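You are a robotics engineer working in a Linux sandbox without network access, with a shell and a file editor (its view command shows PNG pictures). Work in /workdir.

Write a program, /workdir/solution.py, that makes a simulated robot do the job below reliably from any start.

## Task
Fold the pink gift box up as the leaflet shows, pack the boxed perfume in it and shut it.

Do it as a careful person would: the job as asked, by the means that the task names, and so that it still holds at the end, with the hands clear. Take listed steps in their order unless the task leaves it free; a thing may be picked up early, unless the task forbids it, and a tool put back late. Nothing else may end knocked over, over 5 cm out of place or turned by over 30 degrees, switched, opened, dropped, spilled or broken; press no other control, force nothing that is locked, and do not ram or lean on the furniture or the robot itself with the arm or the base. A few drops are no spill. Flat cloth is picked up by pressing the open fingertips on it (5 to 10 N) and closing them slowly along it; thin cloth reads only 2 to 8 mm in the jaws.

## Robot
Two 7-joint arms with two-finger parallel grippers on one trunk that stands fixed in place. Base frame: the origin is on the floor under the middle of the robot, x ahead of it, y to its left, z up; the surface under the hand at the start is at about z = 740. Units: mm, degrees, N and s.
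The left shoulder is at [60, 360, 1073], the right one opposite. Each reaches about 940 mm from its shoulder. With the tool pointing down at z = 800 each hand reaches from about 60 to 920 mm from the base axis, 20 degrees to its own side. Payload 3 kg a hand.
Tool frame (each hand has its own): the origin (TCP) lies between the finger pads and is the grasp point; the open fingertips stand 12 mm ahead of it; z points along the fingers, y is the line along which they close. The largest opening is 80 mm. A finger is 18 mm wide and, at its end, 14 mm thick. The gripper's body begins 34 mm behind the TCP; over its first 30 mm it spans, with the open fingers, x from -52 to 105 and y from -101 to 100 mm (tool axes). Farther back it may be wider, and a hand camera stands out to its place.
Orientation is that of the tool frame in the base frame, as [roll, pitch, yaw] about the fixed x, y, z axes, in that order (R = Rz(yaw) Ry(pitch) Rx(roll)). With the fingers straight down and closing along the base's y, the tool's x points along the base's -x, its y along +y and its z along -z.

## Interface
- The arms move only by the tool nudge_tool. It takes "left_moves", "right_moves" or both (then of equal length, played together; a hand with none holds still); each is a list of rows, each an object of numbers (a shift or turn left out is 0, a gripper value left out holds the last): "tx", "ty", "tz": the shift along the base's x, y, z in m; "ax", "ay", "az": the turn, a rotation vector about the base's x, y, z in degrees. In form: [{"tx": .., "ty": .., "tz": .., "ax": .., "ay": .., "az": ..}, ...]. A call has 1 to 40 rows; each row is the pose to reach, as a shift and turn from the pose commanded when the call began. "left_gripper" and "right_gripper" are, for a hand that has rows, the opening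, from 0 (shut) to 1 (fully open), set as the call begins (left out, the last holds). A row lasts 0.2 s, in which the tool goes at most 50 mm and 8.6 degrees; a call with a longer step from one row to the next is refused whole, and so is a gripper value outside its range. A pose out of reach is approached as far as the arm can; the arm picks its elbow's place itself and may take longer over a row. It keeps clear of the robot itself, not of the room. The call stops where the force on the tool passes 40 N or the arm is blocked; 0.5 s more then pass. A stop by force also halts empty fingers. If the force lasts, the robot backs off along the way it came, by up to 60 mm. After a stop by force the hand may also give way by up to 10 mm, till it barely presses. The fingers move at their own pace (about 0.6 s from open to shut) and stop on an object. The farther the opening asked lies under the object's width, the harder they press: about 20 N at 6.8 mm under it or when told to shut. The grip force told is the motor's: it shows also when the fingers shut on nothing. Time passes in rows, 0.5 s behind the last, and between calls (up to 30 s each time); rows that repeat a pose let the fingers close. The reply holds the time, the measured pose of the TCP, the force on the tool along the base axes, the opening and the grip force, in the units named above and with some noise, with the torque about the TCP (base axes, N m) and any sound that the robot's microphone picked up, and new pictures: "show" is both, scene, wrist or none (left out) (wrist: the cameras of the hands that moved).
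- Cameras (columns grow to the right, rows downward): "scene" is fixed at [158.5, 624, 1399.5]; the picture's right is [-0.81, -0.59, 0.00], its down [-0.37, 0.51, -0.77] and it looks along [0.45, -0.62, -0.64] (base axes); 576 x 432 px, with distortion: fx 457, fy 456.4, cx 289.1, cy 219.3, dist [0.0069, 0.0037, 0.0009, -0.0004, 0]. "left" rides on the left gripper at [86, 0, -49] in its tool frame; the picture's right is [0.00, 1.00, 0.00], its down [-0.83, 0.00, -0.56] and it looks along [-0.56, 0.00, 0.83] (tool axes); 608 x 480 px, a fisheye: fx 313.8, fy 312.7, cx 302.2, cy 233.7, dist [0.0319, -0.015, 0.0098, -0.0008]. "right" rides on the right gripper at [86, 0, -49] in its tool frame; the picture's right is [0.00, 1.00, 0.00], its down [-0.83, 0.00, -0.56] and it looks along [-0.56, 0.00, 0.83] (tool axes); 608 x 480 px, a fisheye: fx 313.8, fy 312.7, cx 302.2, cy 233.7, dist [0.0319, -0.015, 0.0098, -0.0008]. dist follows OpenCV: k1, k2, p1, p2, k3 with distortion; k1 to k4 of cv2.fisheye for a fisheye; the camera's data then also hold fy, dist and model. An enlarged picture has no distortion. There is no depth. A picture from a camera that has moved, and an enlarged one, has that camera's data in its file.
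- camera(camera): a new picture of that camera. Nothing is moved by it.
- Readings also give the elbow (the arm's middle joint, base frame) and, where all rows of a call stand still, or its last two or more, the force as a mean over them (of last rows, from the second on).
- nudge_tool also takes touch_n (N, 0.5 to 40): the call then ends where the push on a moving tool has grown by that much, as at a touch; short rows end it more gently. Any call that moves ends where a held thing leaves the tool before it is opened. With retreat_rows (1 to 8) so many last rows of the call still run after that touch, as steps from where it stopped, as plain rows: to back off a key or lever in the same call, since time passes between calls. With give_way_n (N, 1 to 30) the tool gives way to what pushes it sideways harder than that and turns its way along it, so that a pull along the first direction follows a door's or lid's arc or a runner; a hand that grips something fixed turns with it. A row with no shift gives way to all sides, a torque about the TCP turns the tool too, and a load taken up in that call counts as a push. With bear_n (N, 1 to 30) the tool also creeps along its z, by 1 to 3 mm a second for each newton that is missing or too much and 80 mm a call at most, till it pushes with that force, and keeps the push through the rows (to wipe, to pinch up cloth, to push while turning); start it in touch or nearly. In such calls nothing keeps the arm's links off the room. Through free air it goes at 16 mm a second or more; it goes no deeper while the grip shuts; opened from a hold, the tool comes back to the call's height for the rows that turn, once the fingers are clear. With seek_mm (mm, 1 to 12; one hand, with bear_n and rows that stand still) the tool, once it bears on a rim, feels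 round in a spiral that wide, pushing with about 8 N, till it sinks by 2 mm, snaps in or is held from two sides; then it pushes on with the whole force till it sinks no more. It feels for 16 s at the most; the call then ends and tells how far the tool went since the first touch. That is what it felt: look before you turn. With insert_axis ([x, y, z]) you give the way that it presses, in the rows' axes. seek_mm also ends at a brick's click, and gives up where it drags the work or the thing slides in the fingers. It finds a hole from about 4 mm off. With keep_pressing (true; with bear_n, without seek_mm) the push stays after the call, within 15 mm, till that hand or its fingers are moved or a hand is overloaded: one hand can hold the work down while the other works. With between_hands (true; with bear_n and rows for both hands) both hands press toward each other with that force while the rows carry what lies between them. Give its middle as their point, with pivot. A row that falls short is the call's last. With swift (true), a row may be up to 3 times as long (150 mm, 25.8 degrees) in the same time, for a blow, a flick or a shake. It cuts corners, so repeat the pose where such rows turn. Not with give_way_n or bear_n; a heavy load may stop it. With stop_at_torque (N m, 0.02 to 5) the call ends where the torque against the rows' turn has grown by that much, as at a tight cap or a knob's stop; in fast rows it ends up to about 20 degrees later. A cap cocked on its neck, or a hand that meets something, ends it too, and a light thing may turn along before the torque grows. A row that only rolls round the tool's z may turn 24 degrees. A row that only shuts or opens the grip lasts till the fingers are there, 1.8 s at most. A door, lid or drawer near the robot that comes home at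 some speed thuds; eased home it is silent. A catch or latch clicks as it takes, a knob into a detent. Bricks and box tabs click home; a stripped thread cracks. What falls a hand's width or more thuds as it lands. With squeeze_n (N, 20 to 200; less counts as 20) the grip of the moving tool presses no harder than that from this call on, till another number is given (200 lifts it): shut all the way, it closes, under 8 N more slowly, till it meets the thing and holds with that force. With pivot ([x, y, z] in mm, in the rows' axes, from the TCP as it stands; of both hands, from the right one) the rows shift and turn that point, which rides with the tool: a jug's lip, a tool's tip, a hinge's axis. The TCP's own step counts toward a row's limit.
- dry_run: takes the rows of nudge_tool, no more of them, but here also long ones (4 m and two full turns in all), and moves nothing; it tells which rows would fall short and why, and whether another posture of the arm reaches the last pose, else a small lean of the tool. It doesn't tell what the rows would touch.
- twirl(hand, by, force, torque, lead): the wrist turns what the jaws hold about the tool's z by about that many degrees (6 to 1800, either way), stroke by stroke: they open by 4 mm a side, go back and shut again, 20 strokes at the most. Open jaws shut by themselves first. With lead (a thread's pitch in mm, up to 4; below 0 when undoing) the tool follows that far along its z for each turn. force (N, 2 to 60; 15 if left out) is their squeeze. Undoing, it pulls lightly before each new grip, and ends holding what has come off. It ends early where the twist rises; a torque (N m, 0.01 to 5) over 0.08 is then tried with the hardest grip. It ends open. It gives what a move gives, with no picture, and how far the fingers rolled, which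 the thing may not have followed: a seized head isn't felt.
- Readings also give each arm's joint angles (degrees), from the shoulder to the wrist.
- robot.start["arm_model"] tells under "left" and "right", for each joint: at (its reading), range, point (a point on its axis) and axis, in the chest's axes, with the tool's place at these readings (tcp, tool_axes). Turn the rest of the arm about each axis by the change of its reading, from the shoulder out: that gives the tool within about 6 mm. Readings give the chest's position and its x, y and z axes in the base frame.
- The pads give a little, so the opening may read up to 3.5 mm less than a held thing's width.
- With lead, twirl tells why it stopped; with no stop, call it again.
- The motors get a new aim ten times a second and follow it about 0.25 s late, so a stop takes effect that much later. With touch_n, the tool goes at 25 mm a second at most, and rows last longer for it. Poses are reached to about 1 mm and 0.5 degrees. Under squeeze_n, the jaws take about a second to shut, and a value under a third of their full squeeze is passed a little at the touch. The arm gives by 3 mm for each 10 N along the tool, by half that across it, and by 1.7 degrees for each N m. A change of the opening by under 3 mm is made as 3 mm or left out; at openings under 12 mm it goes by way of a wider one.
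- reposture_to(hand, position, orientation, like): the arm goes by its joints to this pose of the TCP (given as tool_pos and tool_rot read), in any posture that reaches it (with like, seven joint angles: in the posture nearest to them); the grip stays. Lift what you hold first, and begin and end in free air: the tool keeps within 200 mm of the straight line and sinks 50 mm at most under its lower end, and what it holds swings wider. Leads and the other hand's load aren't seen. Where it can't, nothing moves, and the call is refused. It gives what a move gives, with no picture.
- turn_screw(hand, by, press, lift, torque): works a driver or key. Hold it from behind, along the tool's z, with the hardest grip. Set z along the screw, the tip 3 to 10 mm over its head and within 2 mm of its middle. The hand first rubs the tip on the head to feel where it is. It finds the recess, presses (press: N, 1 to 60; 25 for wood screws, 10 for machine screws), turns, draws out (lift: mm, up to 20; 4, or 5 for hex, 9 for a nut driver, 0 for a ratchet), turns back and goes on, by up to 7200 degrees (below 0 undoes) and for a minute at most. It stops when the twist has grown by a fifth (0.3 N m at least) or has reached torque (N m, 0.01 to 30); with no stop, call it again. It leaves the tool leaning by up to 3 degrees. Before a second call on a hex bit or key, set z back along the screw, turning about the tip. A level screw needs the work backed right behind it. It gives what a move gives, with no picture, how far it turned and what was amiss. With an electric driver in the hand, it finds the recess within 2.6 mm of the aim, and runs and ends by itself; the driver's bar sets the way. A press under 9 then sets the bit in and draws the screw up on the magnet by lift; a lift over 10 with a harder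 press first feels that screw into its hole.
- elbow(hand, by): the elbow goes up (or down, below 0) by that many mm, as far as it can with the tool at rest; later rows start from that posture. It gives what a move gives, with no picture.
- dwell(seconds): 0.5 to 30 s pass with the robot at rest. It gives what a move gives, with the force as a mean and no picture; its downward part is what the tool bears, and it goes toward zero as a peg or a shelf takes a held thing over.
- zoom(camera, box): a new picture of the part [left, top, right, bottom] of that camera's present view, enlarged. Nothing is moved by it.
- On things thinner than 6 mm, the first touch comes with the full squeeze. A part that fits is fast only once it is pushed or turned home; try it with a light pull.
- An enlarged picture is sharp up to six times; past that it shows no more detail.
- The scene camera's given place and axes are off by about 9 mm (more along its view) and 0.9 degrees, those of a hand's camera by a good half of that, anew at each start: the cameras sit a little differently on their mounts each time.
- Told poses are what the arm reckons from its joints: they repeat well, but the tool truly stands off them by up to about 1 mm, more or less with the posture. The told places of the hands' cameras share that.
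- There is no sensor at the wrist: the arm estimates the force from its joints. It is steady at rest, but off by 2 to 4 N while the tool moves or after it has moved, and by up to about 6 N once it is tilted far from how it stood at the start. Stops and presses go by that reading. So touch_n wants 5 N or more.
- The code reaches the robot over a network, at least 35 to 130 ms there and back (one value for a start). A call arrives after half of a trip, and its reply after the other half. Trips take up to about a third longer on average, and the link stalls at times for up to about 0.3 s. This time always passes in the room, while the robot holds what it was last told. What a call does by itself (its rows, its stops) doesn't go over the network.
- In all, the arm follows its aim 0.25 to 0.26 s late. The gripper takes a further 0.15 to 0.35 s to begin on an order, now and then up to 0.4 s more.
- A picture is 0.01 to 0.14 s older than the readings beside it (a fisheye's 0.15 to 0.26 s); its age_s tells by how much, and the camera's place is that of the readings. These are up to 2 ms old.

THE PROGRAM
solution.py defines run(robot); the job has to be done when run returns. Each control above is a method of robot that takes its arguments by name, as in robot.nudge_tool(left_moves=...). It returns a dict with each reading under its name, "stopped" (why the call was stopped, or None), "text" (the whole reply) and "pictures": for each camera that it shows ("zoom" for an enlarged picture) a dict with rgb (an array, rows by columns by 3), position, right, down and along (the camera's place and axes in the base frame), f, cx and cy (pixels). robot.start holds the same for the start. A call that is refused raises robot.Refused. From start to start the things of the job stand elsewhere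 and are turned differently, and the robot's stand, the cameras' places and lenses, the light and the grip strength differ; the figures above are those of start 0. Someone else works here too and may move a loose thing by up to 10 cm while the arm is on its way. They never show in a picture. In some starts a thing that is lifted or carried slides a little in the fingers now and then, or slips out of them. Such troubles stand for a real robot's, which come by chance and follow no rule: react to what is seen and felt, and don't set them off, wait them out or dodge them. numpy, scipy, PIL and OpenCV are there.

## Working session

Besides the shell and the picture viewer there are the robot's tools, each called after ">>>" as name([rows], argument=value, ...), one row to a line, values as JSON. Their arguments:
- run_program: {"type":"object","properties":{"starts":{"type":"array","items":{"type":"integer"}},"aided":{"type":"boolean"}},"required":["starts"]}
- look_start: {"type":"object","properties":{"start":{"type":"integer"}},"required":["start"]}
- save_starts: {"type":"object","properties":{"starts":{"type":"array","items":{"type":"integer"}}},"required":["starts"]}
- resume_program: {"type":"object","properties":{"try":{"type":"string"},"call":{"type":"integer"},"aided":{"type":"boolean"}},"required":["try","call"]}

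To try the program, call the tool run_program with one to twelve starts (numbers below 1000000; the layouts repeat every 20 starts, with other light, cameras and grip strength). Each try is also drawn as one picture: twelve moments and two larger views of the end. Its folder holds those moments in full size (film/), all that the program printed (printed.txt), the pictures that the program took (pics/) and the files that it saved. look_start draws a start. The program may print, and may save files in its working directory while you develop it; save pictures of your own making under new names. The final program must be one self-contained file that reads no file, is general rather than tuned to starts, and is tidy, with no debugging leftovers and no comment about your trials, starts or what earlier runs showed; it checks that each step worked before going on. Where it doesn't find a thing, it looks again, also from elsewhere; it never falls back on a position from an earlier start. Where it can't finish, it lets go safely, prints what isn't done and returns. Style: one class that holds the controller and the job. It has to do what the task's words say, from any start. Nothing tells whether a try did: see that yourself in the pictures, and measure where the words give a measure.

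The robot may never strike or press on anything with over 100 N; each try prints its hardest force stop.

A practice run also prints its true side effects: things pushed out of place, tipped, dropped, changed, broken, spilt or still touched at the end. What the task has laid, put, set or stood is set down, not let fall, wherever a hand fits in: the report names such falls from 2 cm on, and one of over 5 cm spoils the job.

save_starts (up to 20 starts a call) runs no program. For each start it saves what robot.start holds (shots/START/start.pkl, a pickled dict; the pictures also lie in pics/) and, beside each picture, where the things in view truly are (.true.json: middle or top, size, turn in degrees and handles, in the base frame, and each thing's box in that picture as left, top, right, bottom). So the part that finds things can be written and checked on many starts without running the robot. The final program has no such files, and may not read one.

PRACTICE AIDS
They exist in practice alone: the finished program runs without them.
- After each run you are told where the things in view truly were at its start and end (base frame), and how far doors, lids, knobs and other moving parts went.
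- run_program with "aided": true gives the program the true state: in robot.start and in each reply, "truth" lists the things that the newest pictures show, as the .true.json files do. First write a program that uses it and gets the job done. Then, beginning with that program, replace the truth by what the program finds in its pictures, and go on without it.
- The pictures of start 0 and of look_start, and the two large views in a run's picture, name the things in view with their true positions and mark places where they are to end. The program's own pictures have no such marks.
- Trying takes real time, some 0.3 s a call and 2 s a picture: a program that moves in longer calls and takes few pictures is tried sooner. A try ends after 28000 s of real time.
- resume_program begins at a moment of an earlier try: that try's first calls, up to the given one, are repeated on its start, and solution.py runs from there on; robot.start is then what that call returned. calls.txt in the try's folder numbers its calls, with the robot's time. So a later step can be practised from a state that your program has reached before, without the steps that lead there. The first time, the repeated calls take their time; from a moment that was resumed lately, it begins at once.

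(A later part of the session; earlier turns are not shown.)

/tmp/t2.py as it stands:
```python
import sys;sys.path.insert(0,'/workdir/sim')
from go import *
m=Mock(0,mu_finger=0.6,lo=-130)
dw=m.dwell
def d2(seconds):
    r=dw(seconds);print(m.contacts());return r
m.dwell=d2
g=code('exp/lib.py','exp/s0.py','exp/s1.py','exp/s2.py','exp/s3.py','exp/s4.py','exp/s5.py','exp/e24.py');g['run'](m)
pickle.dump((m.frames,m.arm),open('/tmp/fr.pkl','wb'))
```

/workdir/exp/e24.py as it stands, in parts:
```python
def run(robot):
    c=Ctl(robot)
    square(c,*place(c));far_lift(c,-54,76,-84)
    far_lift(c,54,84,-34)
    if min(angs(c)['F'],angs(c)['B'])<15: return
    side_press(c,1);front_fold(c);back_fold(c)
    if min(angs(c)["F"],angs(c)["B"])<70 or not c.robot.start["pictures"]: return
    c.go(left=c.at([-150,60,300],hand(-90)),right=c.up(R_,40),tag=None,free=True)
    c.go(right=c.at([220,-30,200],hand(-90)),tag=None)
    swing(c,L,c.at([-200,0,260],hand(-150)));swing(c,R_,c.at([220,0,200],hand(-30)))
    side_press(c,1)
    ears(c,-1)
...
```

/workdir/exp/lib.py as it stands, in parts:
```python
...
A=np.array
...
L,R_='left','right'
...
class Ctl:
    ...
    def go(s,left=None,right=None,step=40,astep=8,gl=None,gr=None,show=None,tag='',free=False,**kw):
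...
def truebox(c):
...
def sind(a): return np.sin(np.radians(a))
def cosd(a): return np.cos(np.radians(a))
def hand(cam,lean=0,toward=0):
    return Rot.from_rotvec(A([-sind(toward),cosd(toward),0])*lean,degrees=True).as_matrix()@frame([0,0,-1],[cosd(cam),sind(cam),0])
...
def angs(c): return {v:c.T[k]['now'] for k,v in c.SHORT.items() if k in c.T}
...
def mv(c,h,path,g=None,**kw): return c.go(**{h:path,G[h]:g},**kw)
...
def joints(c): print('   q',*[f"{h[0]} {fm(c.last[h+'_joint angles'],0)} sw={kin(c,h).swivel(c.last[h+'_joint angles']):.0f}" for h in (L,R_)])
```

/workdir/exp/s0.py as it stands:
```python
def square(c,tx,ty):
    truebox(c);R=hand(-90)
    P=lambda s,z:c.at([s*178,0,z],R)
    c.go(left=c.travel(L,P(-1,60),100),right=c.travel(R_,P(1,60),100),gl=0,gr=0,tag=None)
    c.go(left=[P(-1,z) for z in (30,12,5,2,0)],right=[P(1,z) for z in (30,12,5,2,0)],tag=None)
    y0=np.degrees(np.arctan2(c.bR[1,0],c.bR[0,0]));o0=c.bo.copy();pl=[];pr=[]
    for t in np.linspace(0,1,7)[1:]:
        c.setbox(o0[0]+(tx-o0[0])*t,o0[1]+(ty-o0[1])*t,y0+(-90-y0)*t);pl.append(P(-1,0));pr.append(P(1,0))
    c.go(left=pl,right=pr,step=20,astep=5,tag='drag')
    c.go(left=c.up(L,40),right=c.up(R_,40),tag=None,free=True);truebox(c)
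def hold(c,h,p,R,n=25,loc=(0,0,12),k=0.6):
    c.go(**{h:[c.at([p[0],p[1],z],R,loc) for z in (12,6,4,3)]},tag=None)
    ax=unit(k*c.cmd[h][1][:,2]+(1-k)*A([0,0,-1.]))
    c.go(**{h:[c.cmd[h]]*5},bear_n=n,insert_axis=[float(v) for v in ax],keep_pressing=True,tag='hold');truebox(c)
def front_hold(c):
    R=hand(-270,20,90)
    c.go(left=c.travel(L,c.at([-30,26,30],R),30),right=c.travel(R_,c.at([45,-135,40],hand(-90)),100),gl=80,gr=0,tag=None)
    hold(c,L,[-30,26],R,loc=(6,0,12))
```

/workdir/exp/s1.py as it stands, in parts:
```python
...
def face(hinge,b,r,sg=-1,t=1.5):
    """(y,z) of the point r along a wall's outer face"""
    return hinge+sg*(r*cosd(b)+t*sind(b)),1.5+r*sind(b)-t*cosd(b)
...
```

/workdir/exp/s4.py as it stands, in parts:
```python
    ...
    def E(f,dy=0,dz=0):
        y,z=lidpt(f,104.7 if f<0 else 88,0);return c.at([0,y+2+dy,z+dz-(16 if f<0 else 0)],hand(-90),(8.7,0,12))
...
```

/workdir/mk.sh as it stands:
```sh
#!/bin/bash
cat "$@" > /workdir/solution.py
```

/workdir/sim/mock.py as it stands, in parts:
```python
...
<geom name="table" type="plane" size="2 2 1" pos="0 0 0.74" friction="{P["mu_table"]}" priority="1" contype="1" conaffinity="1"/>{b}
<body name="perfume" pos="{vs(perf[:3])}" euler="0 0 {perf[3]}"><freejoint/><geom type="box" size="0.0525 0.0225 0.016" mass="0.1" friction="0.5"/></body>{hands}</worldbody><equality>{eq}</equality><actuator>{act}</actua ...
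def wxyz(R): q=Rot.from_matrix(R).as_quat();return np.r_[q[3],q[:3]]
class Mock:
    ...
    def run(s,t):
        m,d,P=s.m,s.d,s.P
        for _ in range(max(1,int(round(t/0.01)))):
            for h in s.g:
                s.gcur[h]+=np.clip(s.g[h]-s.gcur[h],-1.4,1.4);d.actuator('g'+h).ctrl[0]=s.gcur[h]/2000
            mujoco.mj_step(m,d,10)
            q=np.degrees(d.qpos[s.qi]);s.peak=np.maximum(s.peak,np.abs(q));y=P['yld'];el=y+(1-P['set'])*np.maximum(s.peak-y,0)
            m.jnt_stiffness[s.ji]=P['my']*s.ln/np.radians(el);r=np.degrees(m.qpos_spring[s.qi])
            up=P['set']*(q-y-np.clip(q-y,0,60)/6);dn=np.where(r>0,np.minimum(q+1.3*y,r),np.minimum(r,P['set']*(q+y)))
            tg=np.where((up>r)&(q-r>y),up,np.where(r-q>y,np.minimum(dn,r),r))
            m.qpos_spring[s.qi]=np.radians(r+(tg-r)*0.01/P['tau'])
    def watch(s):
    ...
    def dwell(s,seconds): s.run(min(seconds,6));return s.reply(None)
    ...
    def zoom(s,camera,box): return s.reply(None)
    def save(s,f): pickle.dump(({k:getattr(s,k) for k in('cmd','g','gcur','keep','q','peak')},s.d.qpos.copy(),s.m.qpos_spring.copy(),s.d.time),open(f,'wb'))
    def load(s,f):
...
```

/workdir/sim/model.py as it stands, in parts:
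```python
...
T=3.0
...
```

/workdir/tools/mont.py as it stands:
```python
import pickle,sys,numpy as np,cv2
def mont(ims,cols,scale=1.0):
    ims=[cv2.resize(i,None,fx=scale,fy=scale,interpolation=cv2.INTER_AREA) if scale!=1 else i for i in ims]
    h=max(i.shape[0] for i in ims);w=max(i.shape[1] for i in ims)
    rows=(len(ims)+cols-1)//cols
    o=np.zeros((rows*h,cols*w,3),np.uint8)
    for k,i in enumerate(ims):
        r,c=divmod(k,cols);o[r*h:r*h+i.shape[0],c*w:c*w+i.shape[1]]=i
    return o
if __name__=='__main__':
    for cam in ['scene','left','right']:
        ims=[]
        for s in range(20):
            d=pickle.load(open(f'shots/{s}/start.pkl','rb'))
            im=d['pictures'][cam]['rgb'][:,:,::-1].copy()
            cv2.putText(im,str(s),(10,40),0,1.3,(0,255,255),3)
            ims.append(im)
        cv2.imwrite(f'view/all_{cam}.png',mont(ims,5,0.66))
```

View /workdir/start0/pics/000_scene.png

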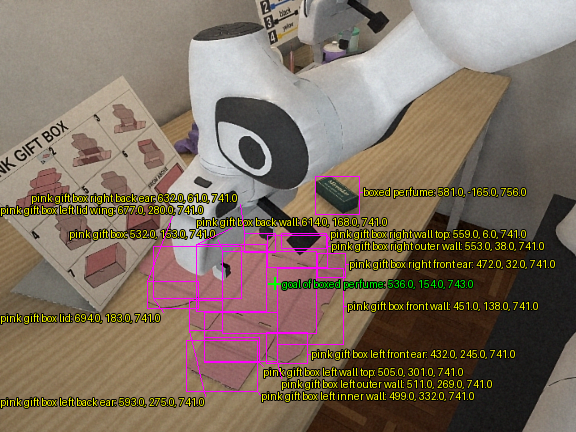

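```bash
cd /workdir; cat > exp/s5.py <<'EOF'
def far_lift(c,y0=-54,top=76,hy=-84):
    R=hand(-90);r=232-y0
    P=lambda x,a:c.at([x,y0+r*cosd(a),0.6+r*sind(a)],R,(0,(13.5+15)*np.sign(R[0,1]),12))
    c.go(left=c.travel(L,P(-80,8),90),right=c.travel(R_,c.at([10,hy,30],R),70),gl=30,gr=80,tag=None,free=True)
    hold(c,R_,[10,hy],R,n=23)
    c.go(left=[P(-78,3),P(-77,0.6),P(-76,0),P(-72,0),P(-69,0),P(-66.5,0),P(-64.5,0)],tag='pre')
    X=lambda a:np.interp(a,[0,20,45,80],[-64,-59,-58,-61])
    c.go(left=[P(X(a),a) for a in (1,2.5,5,8,12,16,20,*np.linspace(25,top,11))],tag='lift');c.dwell(3)
    c.go(left=[P(X(a),a) for a in np.linspace(top,26,8)]+[P(-95,26)],tag='off',free=True)
def back_lift(c,top=92):
    R=hand(-15,55,180);U=lambda a,x=-72,dz=0:c.at([x,54+182*cosd(a),182*sind(a)+dz],R,(8.7,0,-8))
    c.go(left=[U(14,-140,60),U(14,-115),U(14)],gl=0,tag='under')
    c.go(right=[c.up(R_,z) for z in (8,12,16,20,25,30,50,60)],tag='free',free=True)
    c.go(right=[c.at([20,-10,40],hand(-90)),c.at([20,-10,20],hand(-90))],tag=None);hold(c,R_,[20,-10],hand(-90),n=20)
    V=lambda a:c.at([-72,54+182*cosd(a)+13*sind(a)**2,182*sind(a)],R,(8.7,0,-8))
    c.go(left=[V(a) for a in np.linspace(20,top,9)],tag='lift');c.dwell(2)
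    c.go(left=[V(a) for a in np.linspace(top,30,6)]+[U(30,-130)],tag='off',free=True)
    c.go(right=c.up(R_,60),tag='free',free=True);print(truebox(c))
def front_fold(c,top=149):
    R=hand(-90);b0=angs(c)['F']
    def Q(b,dy=0):
        y,z=face(-54,b,58.3 if b<90 else 48);return c.at([5,y-dy,max(z-(10.3 if b<90 else 0),5)],R,(-8.7,0,12))
    p=Q(b0-5,10)
    mv(c,L,c.travel(L,(p[0]+A([0,0,40]),p[1]),90)+[p],50,tag='before',free=True)
    c.go(left=[Q(b) for b in np.linspace(b0-5,90,10)],tag='90');c.go(left=[Q(b) for b in np.linspace(96,top,9)],tag='over');c.dwell(5)
    c.go(left=[Q(b) for b in np.linspace(top,65,6)]+[(Q(65)[0]+A([0,0,60]),Q(65)[1])],tag='off',free=True);print(truebox(c))
EOF
python - <<'EOF'
s=open('/workdir/exp/e24.py').read()
s=s.replace("far_lift(c,-54,76,-84)\n    far_lift(c,54,84,-34)","far_lift(c)\n    back_lift(c);joints(c)")
open('/workdir/exp/e24.py','w').write(s)
EOF
time python /tmp/t2.py | cut -c1-220
```

```text
[3] drag t=6 L p=-178,-1,15 e=0.2,-0.8,3.0 F=1,-3,10 o=0 R p=178,1,15 e=-0.1,1.2,3.0 F=-0,4,10 o=-0 |  | 511,155,741 -89 0
[7] hold t=12 R p=10,-84,15 e=0.0,0.0,0.0 F=0,-0,23 o=80 |  | 511,155,741 -89 0
[8] pre t=15 L p=-94,233,13 e=-1.3,0.7,0.1 F=-5,3,0 o=29 |  | 511,153,742 -90 0
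[9] lift t=19 L p=-91,16,290 e=-2.1,0.4,-0.2 F=-7,1,-1 o=29 | F=64 B=13 LID=7 TUCK=-1 lfe=1 rfe=1 ro=1 lw=-1 | 481,149,791 -91 64
{'table / front wall': 10, 'table / right front ear': 6, 'table / right outer wall': 7, 'front wall / right pad1': 4, 'front wall / right tip1': 10, 'front wall / right tip-1': 7, 'tuck flap / left tip-1': 7}
[10] dwell t=22 L p=-91,16,290 e=-2.2,0.4,0.1 F=-8,1,0 o=29 R p=11,-83,15 e=1.5,1.0,0.5 F=5,4,23 o=80 | F=65 B=12 LID=7 TUCK=-1 lfe=1 rfe=1 lo=1 ro=1 | 482,149,791 -91 65
[11] off t=24 L p=-123,203,138 e=0.0,0.0,0.0 F=0,0,0 o=30 | F=17 B=-1 LID=-1 lfe=1 rfe=1 ro=1 | 510,149,758 -91 17
[12] under t=28 L p=-70,233,33 e=-0.0,0.0,-0.0 F=0,0,0 o=-0 | F=18 B=-1 LID=-1 lfe=1 rfe=1 lw=1 | 510,150,758 -91 18
    !! {'touch left lid wing / left body': ''}
[13] free t=30 R p=10,-84,68 e=-0.0,0.0,-6.5 F=0,0,0 o=80 | F=25 B=2 lfe=1 rfe=1 lw=1 | 510,150,757 -91 16
[16] hold t=35 R p=21,-9,15 e=0.0,0.0,0.0 F=2,3,20 o=80 | F=27 B=16 LID=6 lfe=1 rfe=1 lw=23 | 510,149,741 -92 0
[17] lift t=37 L p=-71,63,169 e=-0.7,0.4,-0.9 F=-1,2,-0 o=-0 | F=27 B=78 LID=24 TUCK=1 lfe=1 rfe=1 rbe=1 lw=10 | 510,147,741 -94 0
{'table / base': 19, 'base / right pad1': 5, 'base / right tip1': 5, 'base / right pad-1': 5, 'base / right tip-1': 5}
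[18] dwell t=39 L p=-71,63,170 e=-0.7,0.3,-0.9 F=-1,2,-0 o=-0 R p=15,-7,15 e=-0.1,-0.1,-0.0 F=2,3,20 o=80 | F=27 B=78 LID=23 TUCK=1 lfe=1 rfe=1 rbe=1 lw=10 | 511,147,741 -94 0
    !! {'touch left lid wing / left body': ''}
[19] off t=41 L p=-129,214,79 e=-0.5,-0.2,-0.8 F=0,0,0 o=-0 | F=27 B=27 LID=5 TUCK=1 lfe=1 rfe=1 rbe=1 lw=6 | 511,147,741 -94 0
[20] free t=42 R p=15,-8,69 e=-0.6,-0.9,-5.7 F=0,0,0 o=80 | F=27 B=28 LID=5 TUCK=1 lfe=1 rfe=1 rbe=1 lw=6 | 511,147,741 -94 0
[510.7 147.3 -94.1]
   q l -18,51,18,89,48,61,35 sw=14 r 41,41,8,100,-8,39,52 sw=5
[23] hold t=49 R p=184,0,15 e=0.0,0.0,0.0 F=0,0,25 o=66 | F=27 B=28 LID=5 TUCK=1 lfe=1 rfe=1 rbe=1 lw=6 | 511,147,742 -94 0
[24] before t=53 L p=5,-127,23 e=-0.0,-0.0,0.0 F=0,0,0 o=50 | F=27 B=28 LID=5 TUCK=1 lfe=1 rfe=1 lw=6 | 511,147,742 -94 0
[25] 90 t=55 L p=5,-66,62 e=-0.5,-1.4,0.4 F=-2,-5,1 o=50 | F=87 B=29 LID=5 TUCK=1 lfe=1 rfe=1 lw=6 | 513,147,742 -95 0
  OFF left [-4.   0.9  9.1] 1 
[26] over t=58 L p=4,-26,49 e=-0.6,-4.0,9.1 F=-2,-14,32 o=50 | F=134 B=30 LID=5 TUCK=1 lfe=-3 rfe=-3 rt=-1 ri=1 lw=6 | 515,147,741 -95 0
{'table / base': 31, 'table / right wall top': 11, 'table / right inner wall': 19, 'base / left front ear': 138, 'base / right front ear': 139, 'front wall / left pad1': 6, 'front wall / left pad-1': 24, 'left outer wall
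[27] dwell t=63 L p=4,-25,49 e=-0.6,-3.0,9.1 F=-2,-11,32 o=50 R p=185,0,15 e=0.6,0.5,-0.0 F=2,2,29 o=65 | F=134 B=28 LID=6 TUCK=1 lfe=-3 rfe=-3 ri=1 lw=6 | 516,147,741 -95 0
[28] off t=65 L p=5,-89,115 e=-0.0,0.0,-0.0 F=0,0,0 o=50 | F=77 B=26 LID=5 TUCK=1 lfe=-1 rfe=-1 lbe=-1 lw=6 | 516,147,742 -95 0
[516.  146.6 -95.6]
    !! {'arms close': (24, 7, 5)}
[29] behind t=68 L p=-10,259,104 e=-0.0,0.0,0.0 F=0,0,0 o=0 | F=77 B=25 LID=5 TUCK=1 lfe=-1 rfe=-1 lbe=-1 lw=6 | 516,147,742 -95 0
[30] push t=71 L p=-10,19,197 e=0.1,0.4,-0.0 F=0,1,-0 o=0 | F=77 B=86 LID=25 TUCK=3 lfe=-1 rfe=-1 lw=6 | 516,147,742 -95 0
[31] down t=74 L p=-10,23,78 e=0.0,0.0,0.0 F=0,-1,9 o=-0 STOP stopped in row 9 (left hand): the force on the tool passed its limit at 40 N | F=78 B=86 LID=90 TUCK=1 lfe=-1 lw=6 | 516,147,741 -95 0
[32] over t=75 L p=-10,25,77 e=0.0,0.0,0.0 F=0,-1,8 o=0 STOP stopped in row 1 (left hand): the force on the tool passed its limit at 40 N | F=78 B=84 LID=93 TUCK=1 lfe=-1 lw=6 | 516,147,741 -95 0
{'table / base': 6, 'lid / left pad-1': 3}
[33] dwell t=80 L p=-10,26,76 e=0.0,0.3,-0.7 F=0,0,6 o=-0 R p=184,0,15 e=0.4,0.6,0.1 F=-0,-0,0 o=66 | F=77 B=84 LID=95 TUCK=1 lfe=-1 rfe=-1 lw=6 | 516,147,741 -95 0
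[34] off t=80 L p=-10,28,76 e=0.0,0.0,0.0 F=0,0,6 o=-0 STOP stopped in row 1 (left hand): the force on the tool passed its limit at 40 N | F=78 B=82 LID=97 TUCK=1 lfe=-1 rfe=-1 lw=6 | 516,147,741 -95 0
[515.7 146.6 -95.4]
real	0m38.409s
user	0m38.441s
sys	0m0.078s
```

```bash
cd /workdir; grep -l "behind" runs/*/printed.txt; for r in $(grep -l " down .*B=1[0-9][0-9]" runs/*/printed.txt); do echo $r; grep -E "\] (lift|dwell|behind|push|down|over|off|fold)" $r | grep -E "B=[0-9]{2}" | sed -e 's/ e=[^ ]*//g' | cut -c1-170 | head -16; done
```

```text
runs/021_start0/printed.txt
runs/022_start0/printed.txt
runs/027_start0/printed.txt
runs/032_start0/printed.txt
runs/034_start0/printed.txt
runs/022_start0/printed.txt
[1] behind t=81 L p=-11,236,137 F=1,1,1 o=0 | F=84 B=41 lfe=-8 rfe=-8 lo=1 | 523,155,742 -87 0
[2] push t=84 L p=-10,18,196 F=1,-1,-0 o=0 | F=84 B=101 LID=7 lfe=-8 rfe=-8 lo=1 | 523,155,742 -87 0
[3] down t=87 L p=-10,37,42 F=-0,-1,3 o=0 | F=84 B=133 LID=1 lfe=-8 rfe=-8 | 523,155,741 -87 0
[4] over t=88 L p=-10,33,38 F=-3,4,14 o=0 | F=84 B=140 LID=1 lfe=-8 rfe=-8 lbe=-5 rbe=-5 | 523,155,741 -87 0
[5] dwell t=94 L p=-10,30,36 F=-2,2,9 o=0 R p=183,1,15 F=6,-10,29 o=66 | F=84 B=144 LID=1 lfe=-8 rfe=-8 lbe=-18 rbe=-18 | 523,155,741 -87 0
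[6] off t=96 L p=-9,122,204 F=1,-4,-1 o=0 | F=84 B=82 LID=1 lfe=-8 rfe=-8 lbe=-5 rbe=-5 ro=-1 | 523,156,742 -87 0
runs/034_start0/printed.txt
[27] lift t=56 L p=-97,222,72 F=-2,4,-1 o=29 | B=14 LID=10 TUCK=-1 | 520,156,741 -89 0
[28] lift t=58 L p=-99,1,183 F=-5,4,2 o=27 | B=103 LID=6 TUCK=-22 | 520,156,742 -89 0
[29] dwell t=60 L p=-95,-1,182 F=-0,2,-0 o=30 R p=25,1,17 F=5,-4,28 o=80 | B=41 | 520,156,741 -89 0
[30] off t=62 L p=-129,121,177 F=1,1,0 o=30 | B=41 TUCK=-4 | 520,156,741 -89 0
[34] behind t=71 L p=-10,236,137 F=1,1,0 o=0 | B=41 TUCK=-4 | 520,156,742 -89 0
[35] push t=74 L p=-10,18,196 F=2,0,-1 o=0 | B=101 LID=7 TUCK=-5 | 519,156,742 -89 0
[36] down t=76 L p=-9,36,43 F=1,-2,3 o=0 | B=133 LID=1 TUCK=-5 | 519,156,742 -89 0
[37] over t=78 L p=-9,32,39 F=0,4,12 o=0 | B=140 LID=1 TUCK=-5 lbe=-5 rbe=-5 | 519,156,741 -89 0
[38] dwell t=83 L p=-10,30,36 F=1,1,7 o=0 R p=183,1,15 F=6,-6,25 o=66 | B=144 LID=1 lbe=-18 rbe=-18 | 519,156,741 -89 0
[39] off t=86 L p=-10,122,204 F=1,-1,-2 o=0 | B=82 LID=1 TUCK=-5 lbe=-4 rbe=-4 ro=-1 | 519,156,742 -89 0
[49] dwell t=110 L p=-119,-4,21 F=-1,1,-0 o=50 R p=184,1,15 F=6,-6,26 o=66 | B=83 lbe=61 rbe=-4 | 519,156,742 -89 0
[52] dwell t=120 L p=-30,27,40 F=-0,2,1 o=50 R p=184,1,15 F=6,-6,25 o=66 | B=69 LID=1 lbe=144 rbe=-4 | 519,156,741 -89 0
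[57] dwell t=131 L p=-106,-47,21 F=-2,-0,-0 o=40 R p=184,1,15 F=6,-6,26 o=66 | B=69 lbe=83 rbe=-4 | 519,156,742 -89 0
[60] dwell t=139 L p=-69,-61,39 F=-1,1,0 o=40 R p=184,1,15 F=6,-6,26 o=66 | B=69 lbe=83 rbe=-4 | 519,156,742 -89 0
[68] dwell t=154 L p=-184,-0,15 F=-4,-4,24 o=66 R p=119,-4,20 F=0,-1,0 o=50 | B=83 lbe=83 rbe=61 | 519,156,742 -89 0
[71] dwell t=164 L p=-184,-0,15 F=-4,-4,26 o=66 R p=30,27,39 F=2,-1,1 o=50 | B=68 LID=1 lbe=83 rbe=143 | 519,156,742 -89 0
```

```bash
cd /workdir; python - <<'EOF'
s=open('sim/mock.py').read()
s=s.replace("r=np.degrees(m.qpos_spring[s.qi])\n","r=s.rest=getattr(s,'rest',np.degrees(m.qpos_spring[s.qi]))\n")
s=s.replace("m.qpos_spring[s.qi]=np.radians(r+(tg-r)*0.01/P['tau'])","s.rest=r+(tg-r)*0.01/P['tau'];m.qpos_spring[s.qi]=np.radians(np.clip(s.rest,q-1.1*el,q+1.1*el))")
s=s.replace("<equality>{eq}</equality>","<contact>{''.join(f'<exclude body1=\"base\" body2=\"{a} {b} ear\"/>' for a in ('left','right') for b in ('front','back'))}</contact><equality>{eq}</equality>")
s=s.replace("'keep','q','peak')","'keep','q','peak','rest')")
open('sim/mock.py','w').write(s)
s=open('exp/s5.py').read()
s=s.replace("""    c.go(left=[U(14,-140,60),U(14,-115),U(14)],gl=0,tag='under')
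    c.go(right=[c.up(R_,z) for z in (8,12,16,20,25,30,50,60)],tag='free',free=True)
    c.go(right=[c.at([20,-10,40],hand(-90)),c.at([20,-10,20],hand(-90))],tag=None)""","""    t=angs(c)['F'];T=lambda x,dz:c.at([x,-54+290*cosd(t),290*sind(t)+dz],R,(8.7,0,-8))
    c.go(left=[T(-140,20),T(-115,-22),T(-72,-22)],gl=0,tag='under')
    c.go(right=[c.up(R_,z) for z in (8,12,16,20,25,30,50,60)],tag='free',free=True)
    c.go(left=U(16),right=[c.at([20,-10,40],hand(-90)),c.at([20,-10,20],hand(-90))],tag=None)""")
open('exp/s5.py','w').write(s)
EOF
time python /tmp/t2.py | cut -c1-220 | tail -32
```

```text
[3] drag t=6 L p=-178,-1,15 e=0.2,-0.8,3.0 F=1,-3,10 o=0 R p=178,1,15 e=-0.1,1.2,3.0 F=-0,4,10 o=-0 |  | 511,155,741 -89 0
[7] hold t=12 R p=10,-84,15 e=0.0,0.0,0.0 F=0,-0,23 o=80 |  | 511,155,741 -89 0
[8] pre t=15 L p=-94,233,13 e=-1.3,0.7,0.1 F=-5,3,0 o=29 |  | 511,153,742 -90 0
    !! {'touch base / right housing': ''}
[9] lift t=19 L p=-91,15,289 e=-2.0,0.2,-0.6 F=-7,1,-2 o=29 | F=67 B=9 LID=5 TUCK=-1 lfe=1 rfe=1 ro=1 | 479,149,792 -91 67
{'table / front wall': 10, 'table / right front ear': 6, 'table / right outer wall': 5, 'front wall / right pad1': 7, 'front wall / right tip1': 8, 'front wall / right pad-1': 4, 'front wall / right tip-1': 4, 'tuck flap
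[10] dwell t=22 L p=-91,15,289 e=-1.9,0.2,-0.6 F=-7,1,-2 o=29 R p=11,-84,15 e=1.5,0.2,0.5 F=5,1,23 o=80 | F=67 B=9 LID=5 TUCK=-1 lfe=1 rfe=1 ro=1 | 479,149,792 -91 67
    !! {'touch base / right housing': ''}
[11] off t=24 L p=-123,203,138 e=0.0,0.0,0.0 F=0,0,0 o=30 | F=18 B=-1 LID=-1 TUCK=-1 rfe=1 | 510,149,758 -91 18
    !! {'touch left lid wing / left body': ''}
[12] under t=28 L p=-72,226,56 e=-2.1,1.4,0.4 F=-7,5,1 o=0 | F=19 B=-1 LID=-1 TUCK=-1 | 508,145,760 -94 19
[13] free t=30 R p=10,-84,68 e=-0.0,0.0,-6.5 F=0,0,0 o=80 | F=25 lfe=1 rfe=1 | 507,147,742 -94 0
[16] hold t=35 R p=20,-10,15 e=0.0,0.0,0.0 F=0,-0,20 o=80 | F=25 lfe=1 rfe=1 | 507,147,741 -94 0
[17] lift t=37 L p=-72,64,171 e=-2.2,1.2,0.4 F=0,0,0 o=-0 | F=25 lfe=1 rfe=1 | 507,147,741 -94 0
{'table / base': 20, 'base / right pad1': 5, 'base / right tip1': 5, 'base / right pad-1': 5, 'base / right tip-1': 5}
[18] dwell t=39 L p=-72,64,171 e=-2.2,1.2,0.4 F=0,0,0 o=0 R p=12,-5,15 e=0.0,-0.2,0.0 F=0,-1,20 o=80 | F=25 lfe=1 rfe=1 | 507,147,741 -94 0
[19] off t=41 L p=-130,215,80 e=-2.2,1.2,0.4 F=0,0,0 o=-0 | F=26 lfe=1 rfe=1 | 507,147,741 -94 0
[20] free t=42 R p=12,-5,69 e=-0.0,0.1,-5.8 F=0,0,0 o=80 | F=26 lfe=1 rfe=1 | 507,147,742 -94 0
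[507.1 146.5 -93.7]
   q l -17,52,18,87,47,63,36 sw=14 r 41,41,8,100,-8,39,52 sw=5
real	0m19.571s
user	0m19.717s
sys	0m0.040s
```

```bash
cd /workdir; python - <<'EOF'
s=open('exp/s5.py').read()
i=s.index('def back_lift');j=s.index('def front_fold')
s=s[:i]+'''def back_lift(c,top=100):
    R=hand(-90,50,180);RH=hand(-90,20,-90);E=lambda x,y,z:c.at([x,y,z],R,(8.7,40,-8))
    U=lambda a,x=-72:E(x,54+184*cosd(a),184*sind(a))
    c.go(left=[E(-175,220,100),E(-150,220,62),E(-72,220,62)],gl=80,tag='under')
    c.go(right=[c.up(R_,z) for z in (8,12,16,20,25,30,50,60)],tag='free',free=True)
    c.go(right=[c.at([25,-5,50],RH),c.at([25,-5,25],RH,(6,0,12))],tag=None);hold(c,R_,[25,-5],RH,n=20,loc=(6,0,12))
    c.go(left=[U(a) for a in np.linspace(24,top,9)],tag='lift');c.dwell(2)
    c.go(left=[U(a) for a in np.linspace(top,45,6)]+[U(45,-150)],tag='off',free=True)
    c.go(right=c.up(R_,60),tag='free',free=True);print(truebox(c))
'''+s[j:]
open('exp/s5.py','w').write(s)
EOF
time python /tmp/t2.py | cut -c1-200 | tail -32
```

```text
[3] drag t=6 L p=-178,-1,15 e=0.2,-0.8,3.0 F=1,-3,10 o=0 R p=178,1,15 e=-0.1,1.2,3.0 F=-0,4,10 o=-0 |  | 511,155,741 -89 0
[7] hold t=12 R p=10,-84,15 e=0.0,0.0,0.0 F=0,-0,23 o=80 |  | 511,155,741 -89 0
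[8] pre t=15 L p=-94,233,13 e=-1.3,0.7,0.1 F=-5,3,0 o=29 |  | 511,153,742 -90 0
    !! {'touch base / right housing': ''}
[9] lift t=19 L p=-91,15,289 e=-2.0,0.2,-0.6 F=-7,1,-2 o=29 | F=67 B=9 LID=5 TUCK=-1 lfe=1 rfe=1 ro=1 | 479,149,792 -91 67
{'table / front wall': 10, 'table / right front ear': 6, 'table / right outer wall': 5, 'front wall / right pad1': 7, 'front wall / right tip1': 8, 'front wall / right pad-1': 4, 'front wall / right t
[10] dwell t=22 L p=-91,15,289 e=-1.9,0.2,-0.6 F=-7,1,-2 o=29 R p=11,-84,15 e=1.5,0.2,0.5 F=5,1,23 o=80 | F=67 B=9 LID=5 TUCK=-1 lfe=1 rfe=1 ro=1 | 479,149,792 -91 67
    !! {'touch base / right housing': ''}
[11] off t=24 L p=-123,203,138 e=0.0,0.0,0.0 F=0,0,0 o=30 | F=18 B=-1 LID=-1 TUCK=-1 rfe=1 | 510,149,758 -91 18
[12] under t=27 L p=-40,229,87 e=-0.0,0.0,-0.0 F=0,0,0 o=80 | F=19 B=-1 LID=-1 TUCK=-1 rfe=1 | 509,150,759 -91 19
[13] free t=29 R p=10,-84,68 e=-0.0,0.0,-6.5 F=0,0,0 o=80 | F=26 B=2 TUCK=-1 lfe=1 rfe=1 | 510,150,751 -91 10
    !! {'touch front wall / right camera': ''}
[16] hold t=34 R p=25,-3,17 e=0.0,0.0,0.0 F=0,-3,20 o=80 | F=21 TUCK=1 lfe=1 rfe=1 lw=1 rw=1 | 510,150,741 -92 0
[17] lift t=37 L p=-40,31,207 e=-0.0,0.0,0.0 F=0,0,0 o=80 | F=21 TUCK=1 lfe=1 rfe=1 lw=1 rw=1 | 511,150,741 -92 0
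{'table / base': 19, 'base / right pad1': 9, 'base / right pad-1': 10}
[18] dwell t=39 L p=-40,31,207 e=-0.0,-0.0,-0.0 F=0,0,0 o=80 R p=20,-1,17 e=-0.0,0.3,0.0 F=0,-2,20 o=80 | F=21 TUCK=1 rfe=1 lw=1 rw=1 | 511,150,741 -92 0
    !! {'touch front wall / right camera': ''}
[19] off t=41 L p=-118,193,156 e=0.0,-0.0,-0.0 F=0,0,0 o=80 | F=21 TUCK=1 rfe=1 rbe=1 lw=1 rw=1 | 511,150,741 -92 0
[20] free t=42 R p=20,-1,71 e=-0.0,0.8,-5.8 F=0,0,0 o=80 | F=25 TUCK=1 rfe=1 rbe=1 lw=1 rw=1 | 510,150,742 -92 0
[510.5 149.5 -91.8]
   q l -31,41,34,101,36,54,-29 sw=21 r 56,39,-9,109,-26,22,73 sw=-6
real	0m18.899s
user	0m18.940s
sys	0m0.095s
```

```bash
cd /workdir; python - <<'EOF'
s=open('exp/s5.py').read()
i=s.index('def back_lift');j=s.index('def front_fold')
s=s[:i]+'''def back_lift(c,top=100):
    R=hand(-90,60,180);RH=hand(-90,15,-90);E=lambda x,y,z:c.at([x,y,z],R,(8.7,40,-6.5))
    U=lambda a,x=-58:E(x,54+190*cosd(a),190*sind(a))
    c.go(left=[E(-175,228,110),E(-150,228,64),E(-58,228,64)],gl=80,tag='under')
    c.go(right=[c.up(R_,z) for z in (8,12,16,20,25,30,50,60)],tag='free',free=True)
    c.go(right=[c.at([30,-22,50],RH),c.at([30,-22,25],RH,(6,0,12))],tag=None);hold(c,R_,[30,-22],RH,n=20,loc=(6,0,12))
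    c.go(left=[U(a) for a in np.linspace(24,top,9)],tag='lift');c.dwell(2)
    c.go(left=[U(a) for a in np.linspace(top,35,6)]+[U(35,-150)],tag='off',free=True)
    c.go(right=c.up(R_,60),tag='free',free=True);print(truebox(c))
'''+s[j:]
s=s.replace("hy=-84","hy=-86").replace("top=76","top=74")
open('exp/s5.py','w').write(s)
EOF
time python /tmp/t2.py | cut -c1-200 | tail -32
```

```text
[9] lift t=19 L p=-91,25,287 e=-2.0,0.3,-0.4 F=-7,1,-1 o=29 | F=67 B=7 LID=5 TUCK=-1 lfe=1 ro=1 | 479,149,792 -92 67
{'table / front wall': 11, 'table / right front ear': 7, 'table / right outer wall': 4, 'front wall / right pad1': 6, 'front wall / right tip1': 8, 'front wall / right pad-1': 4, 'front wall / right t
[10] dwell t=22 L p=-91,25,287 e=-1.9,0.3,-0.3 F=-7,1,-1 o=29 R p=11,-85,15 e=1.3,0.6,0.3 F=5,2,23 o=80 | F=67 B=7 LID=5 TUCK=-1 ro=1 | 479,149,792 -92 67
[11] off t=24 L p=-123,203,138 e=0.0,0.0,0.0 F=0,0,0 o=30 | F=18 B=-1 LID=-1 TUCK=-1 | 509,149,759 -91 18
[12] under t=28 L p=-32,237,95 e=-0.0,0.0,-0.0 F=0,0,0 o=80 | F=19 B=-1 LID=-1 TUCK=-1 | 509,150,759 -91 19
[13] free t=30 R p=10,-86,68 e=-0.0,0.0,-6.5 F=0,0,0 o=80 | F=26 B=2 TUCK=-1 lfe=1 rfe=1 | 510,150,753 -91 12
[16] hold t=34 R p=30,-18,17 e=0.0,0.0,0.0 F=0,1,20 o=80 | F=28 B=14 LID=10 TUCK=1 lfe=1 rfe=1 | 511,150,741 -91 0
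[17] lift t=37 L p=-32,30,218 e=0.0,0.4,-0.1 F=0,1,-0 o=80 | F=28 B=94 LID=11 TUCK=2 lfe=1 rfe=1 rbe=1 | 511,150,741 -91 0
{'table / base': 19, 'base / right pad1': 10, 'base / right pad-1': 10}
[18] dwell t=39 L p=-32,30,218 e=0.0,0.4,-0.1 F=0,1,-0 o=80 R p=26,-17,17 e=-0.0,0.2,0.0 F=0,2,21 o=80 | F=28 B=95 LID=11 TUCK=2 lfe=1 rfe=1 rbe=1 | 511,150,741 -91 0
[19] off t=42 L p=-124,218,140 e=-0.0,-0.0,-0.0 F=0,0,0 o=80 | F=25 B=38 TUCK=1 rfe=1 | 511,150,741 -91 0
[20] free t=43 R p=26,-17,71 e=-0.0,-0.4,-5.9 F=0,0,0 o=80 | F=24 B=37 TUCK=1 | 511,150,742 -91 0
[511.1 150.3 -91.3]
   q l -32,50,34,92,40,61,-33 sw=26 r 52,37,-4,111,-22,24,68 sw=-2
[23] hold t=50 R p=184,0,15 e=0.0,0.0,0.0 F=-0,0,25 o=66 | F=25 B=35 TUCK=1 | 511,150,742 -91 0
[24] before t=53 L p=5,-128,21 e=-0.0,-0.0,0.0 F=0,0,0 o=50 | F=25 B=35 TUCK=1 | 512,150,742 -91 0
[25] 90 t=56 L p=5,-65,62 e=-0.4,-1.1,0.3 F=-1,-4,1 o=50 | F=88 B=36 TUCK=1 | 513,150,742 -92 0
[26] over t=58 L p=5,-22,42 e=-0.4,-0.1,2.5 F=-1,-0,9 o=50 | F=145 B=36 TUCK=1 lfe=-16 rfe=-16 lt=1 | 513,150,741 -92 0
{'table / base': 8, 'table / right wall top': 8, 'table / right inner wall': 18, 'front wall / left pad-1': 5, 'left outer wall / left front ear': 22, 'right outer wall / right front ear': 23, 'right 
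[27] dwell t=63 L p=5,-22,42 e=0.1,-0.0,2.5 F=0,-0,9 o=50 R p=185,0,15 e=0.6,0.5,-0.0 F=2,2,26 o=66 | F=145 B=35 TUCK=1 lfe=-17 rfe=-17 | 513,150,742 -92 0
    !! {'arms close': (25, 7, 10)}
[28] off t=65 L p=5,-89,115 e=-0.0,0.0,-0.0 F=0,0,0 o=50 | F=85 B=35 TUCK=1 lfe=-4 rfe=-3 lo=1 lt=-1 | 513,150,742 -92 0
[513.1 149.9 -91.6]
[29] behind t=69 L p=-10,248,121 e=-0.0,0.0,0.0 F=0,0,0 o=0 | F=85 B=34 TUCK=1 lfe=-4 rfe=-4 lo=1 lt=-1 | 513,150,742 -91 0
[30] push t=71 L p=-10,19,197 e=0.0,0.4,-0.1 F=0,1,-0 o=0 | F=85 B=97 LID=11 TUCK=2 lfe=-4 rfe=-4 lo=1 | 513,150,742 -91 0
[31] down t=74 L p=-10,36,45 e=0.0,0.2,1.9 F=0,1,7 o=0 | F=85 B=131 LID=1 lfe=-4 rfe=-3 lbe=-3 rbe=-3 | 513,150,741 -91 0
[32] over t=76 L p=-10,28,36 e=-0.0,0.2,2.7 F=-0,1,9 o=-0 | F=85 B=146 LID=1 lfe=-4 rfe=-3 lbe=-16 rbe=-16 lt=1 li=1 | 513,150,741 -91 0
{'table / base': 8, 'table / right wall top': 8, 'table / right inner wall': 18, 'back wall / left pad-1': 6, 'left outer wall / left back ear': 43, 'right outer wall / right back ear': 43, 'right inn
[33] dwell t=81 L p=-10,28,36 e=-0.2,0.1,2.7 F=-1,1,9 o=-0 R p=184,-0,15 e=0.3,0.6,0.0 F=1,2,25 o=66 | F=86 B=146 LID=2 lfe=-3 rfe=-4 lbe=-16 rbe=-16 lt=1 li=1 ri=1 lw=-1 | 513,150,741 -91 0
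    !! {'touch tuck flap / left camera': ''}
[34] off t=83 L p=-10,122,205 e=0.0,-0.0,-0.0 F=0,0,0 o=0 | F=84 B=82 LID=1 lfe=-4 rfe=-4 lbe=-3 rbe=-4 ro=-1 lw=-1 | 510,150,742 -91 0
[509.9 150.3 -90.8]
real	0m40.350s
user	0m40.470s
sys	0m0.065s
```

```bash
cd /workdir; ./mk.sh exp/lib.py exp/s0.py exp/s1.py exp/s2.py exp/s3.py exp/s4.py exp/s5.py exp/e24.py
```

```text
(no output)
```

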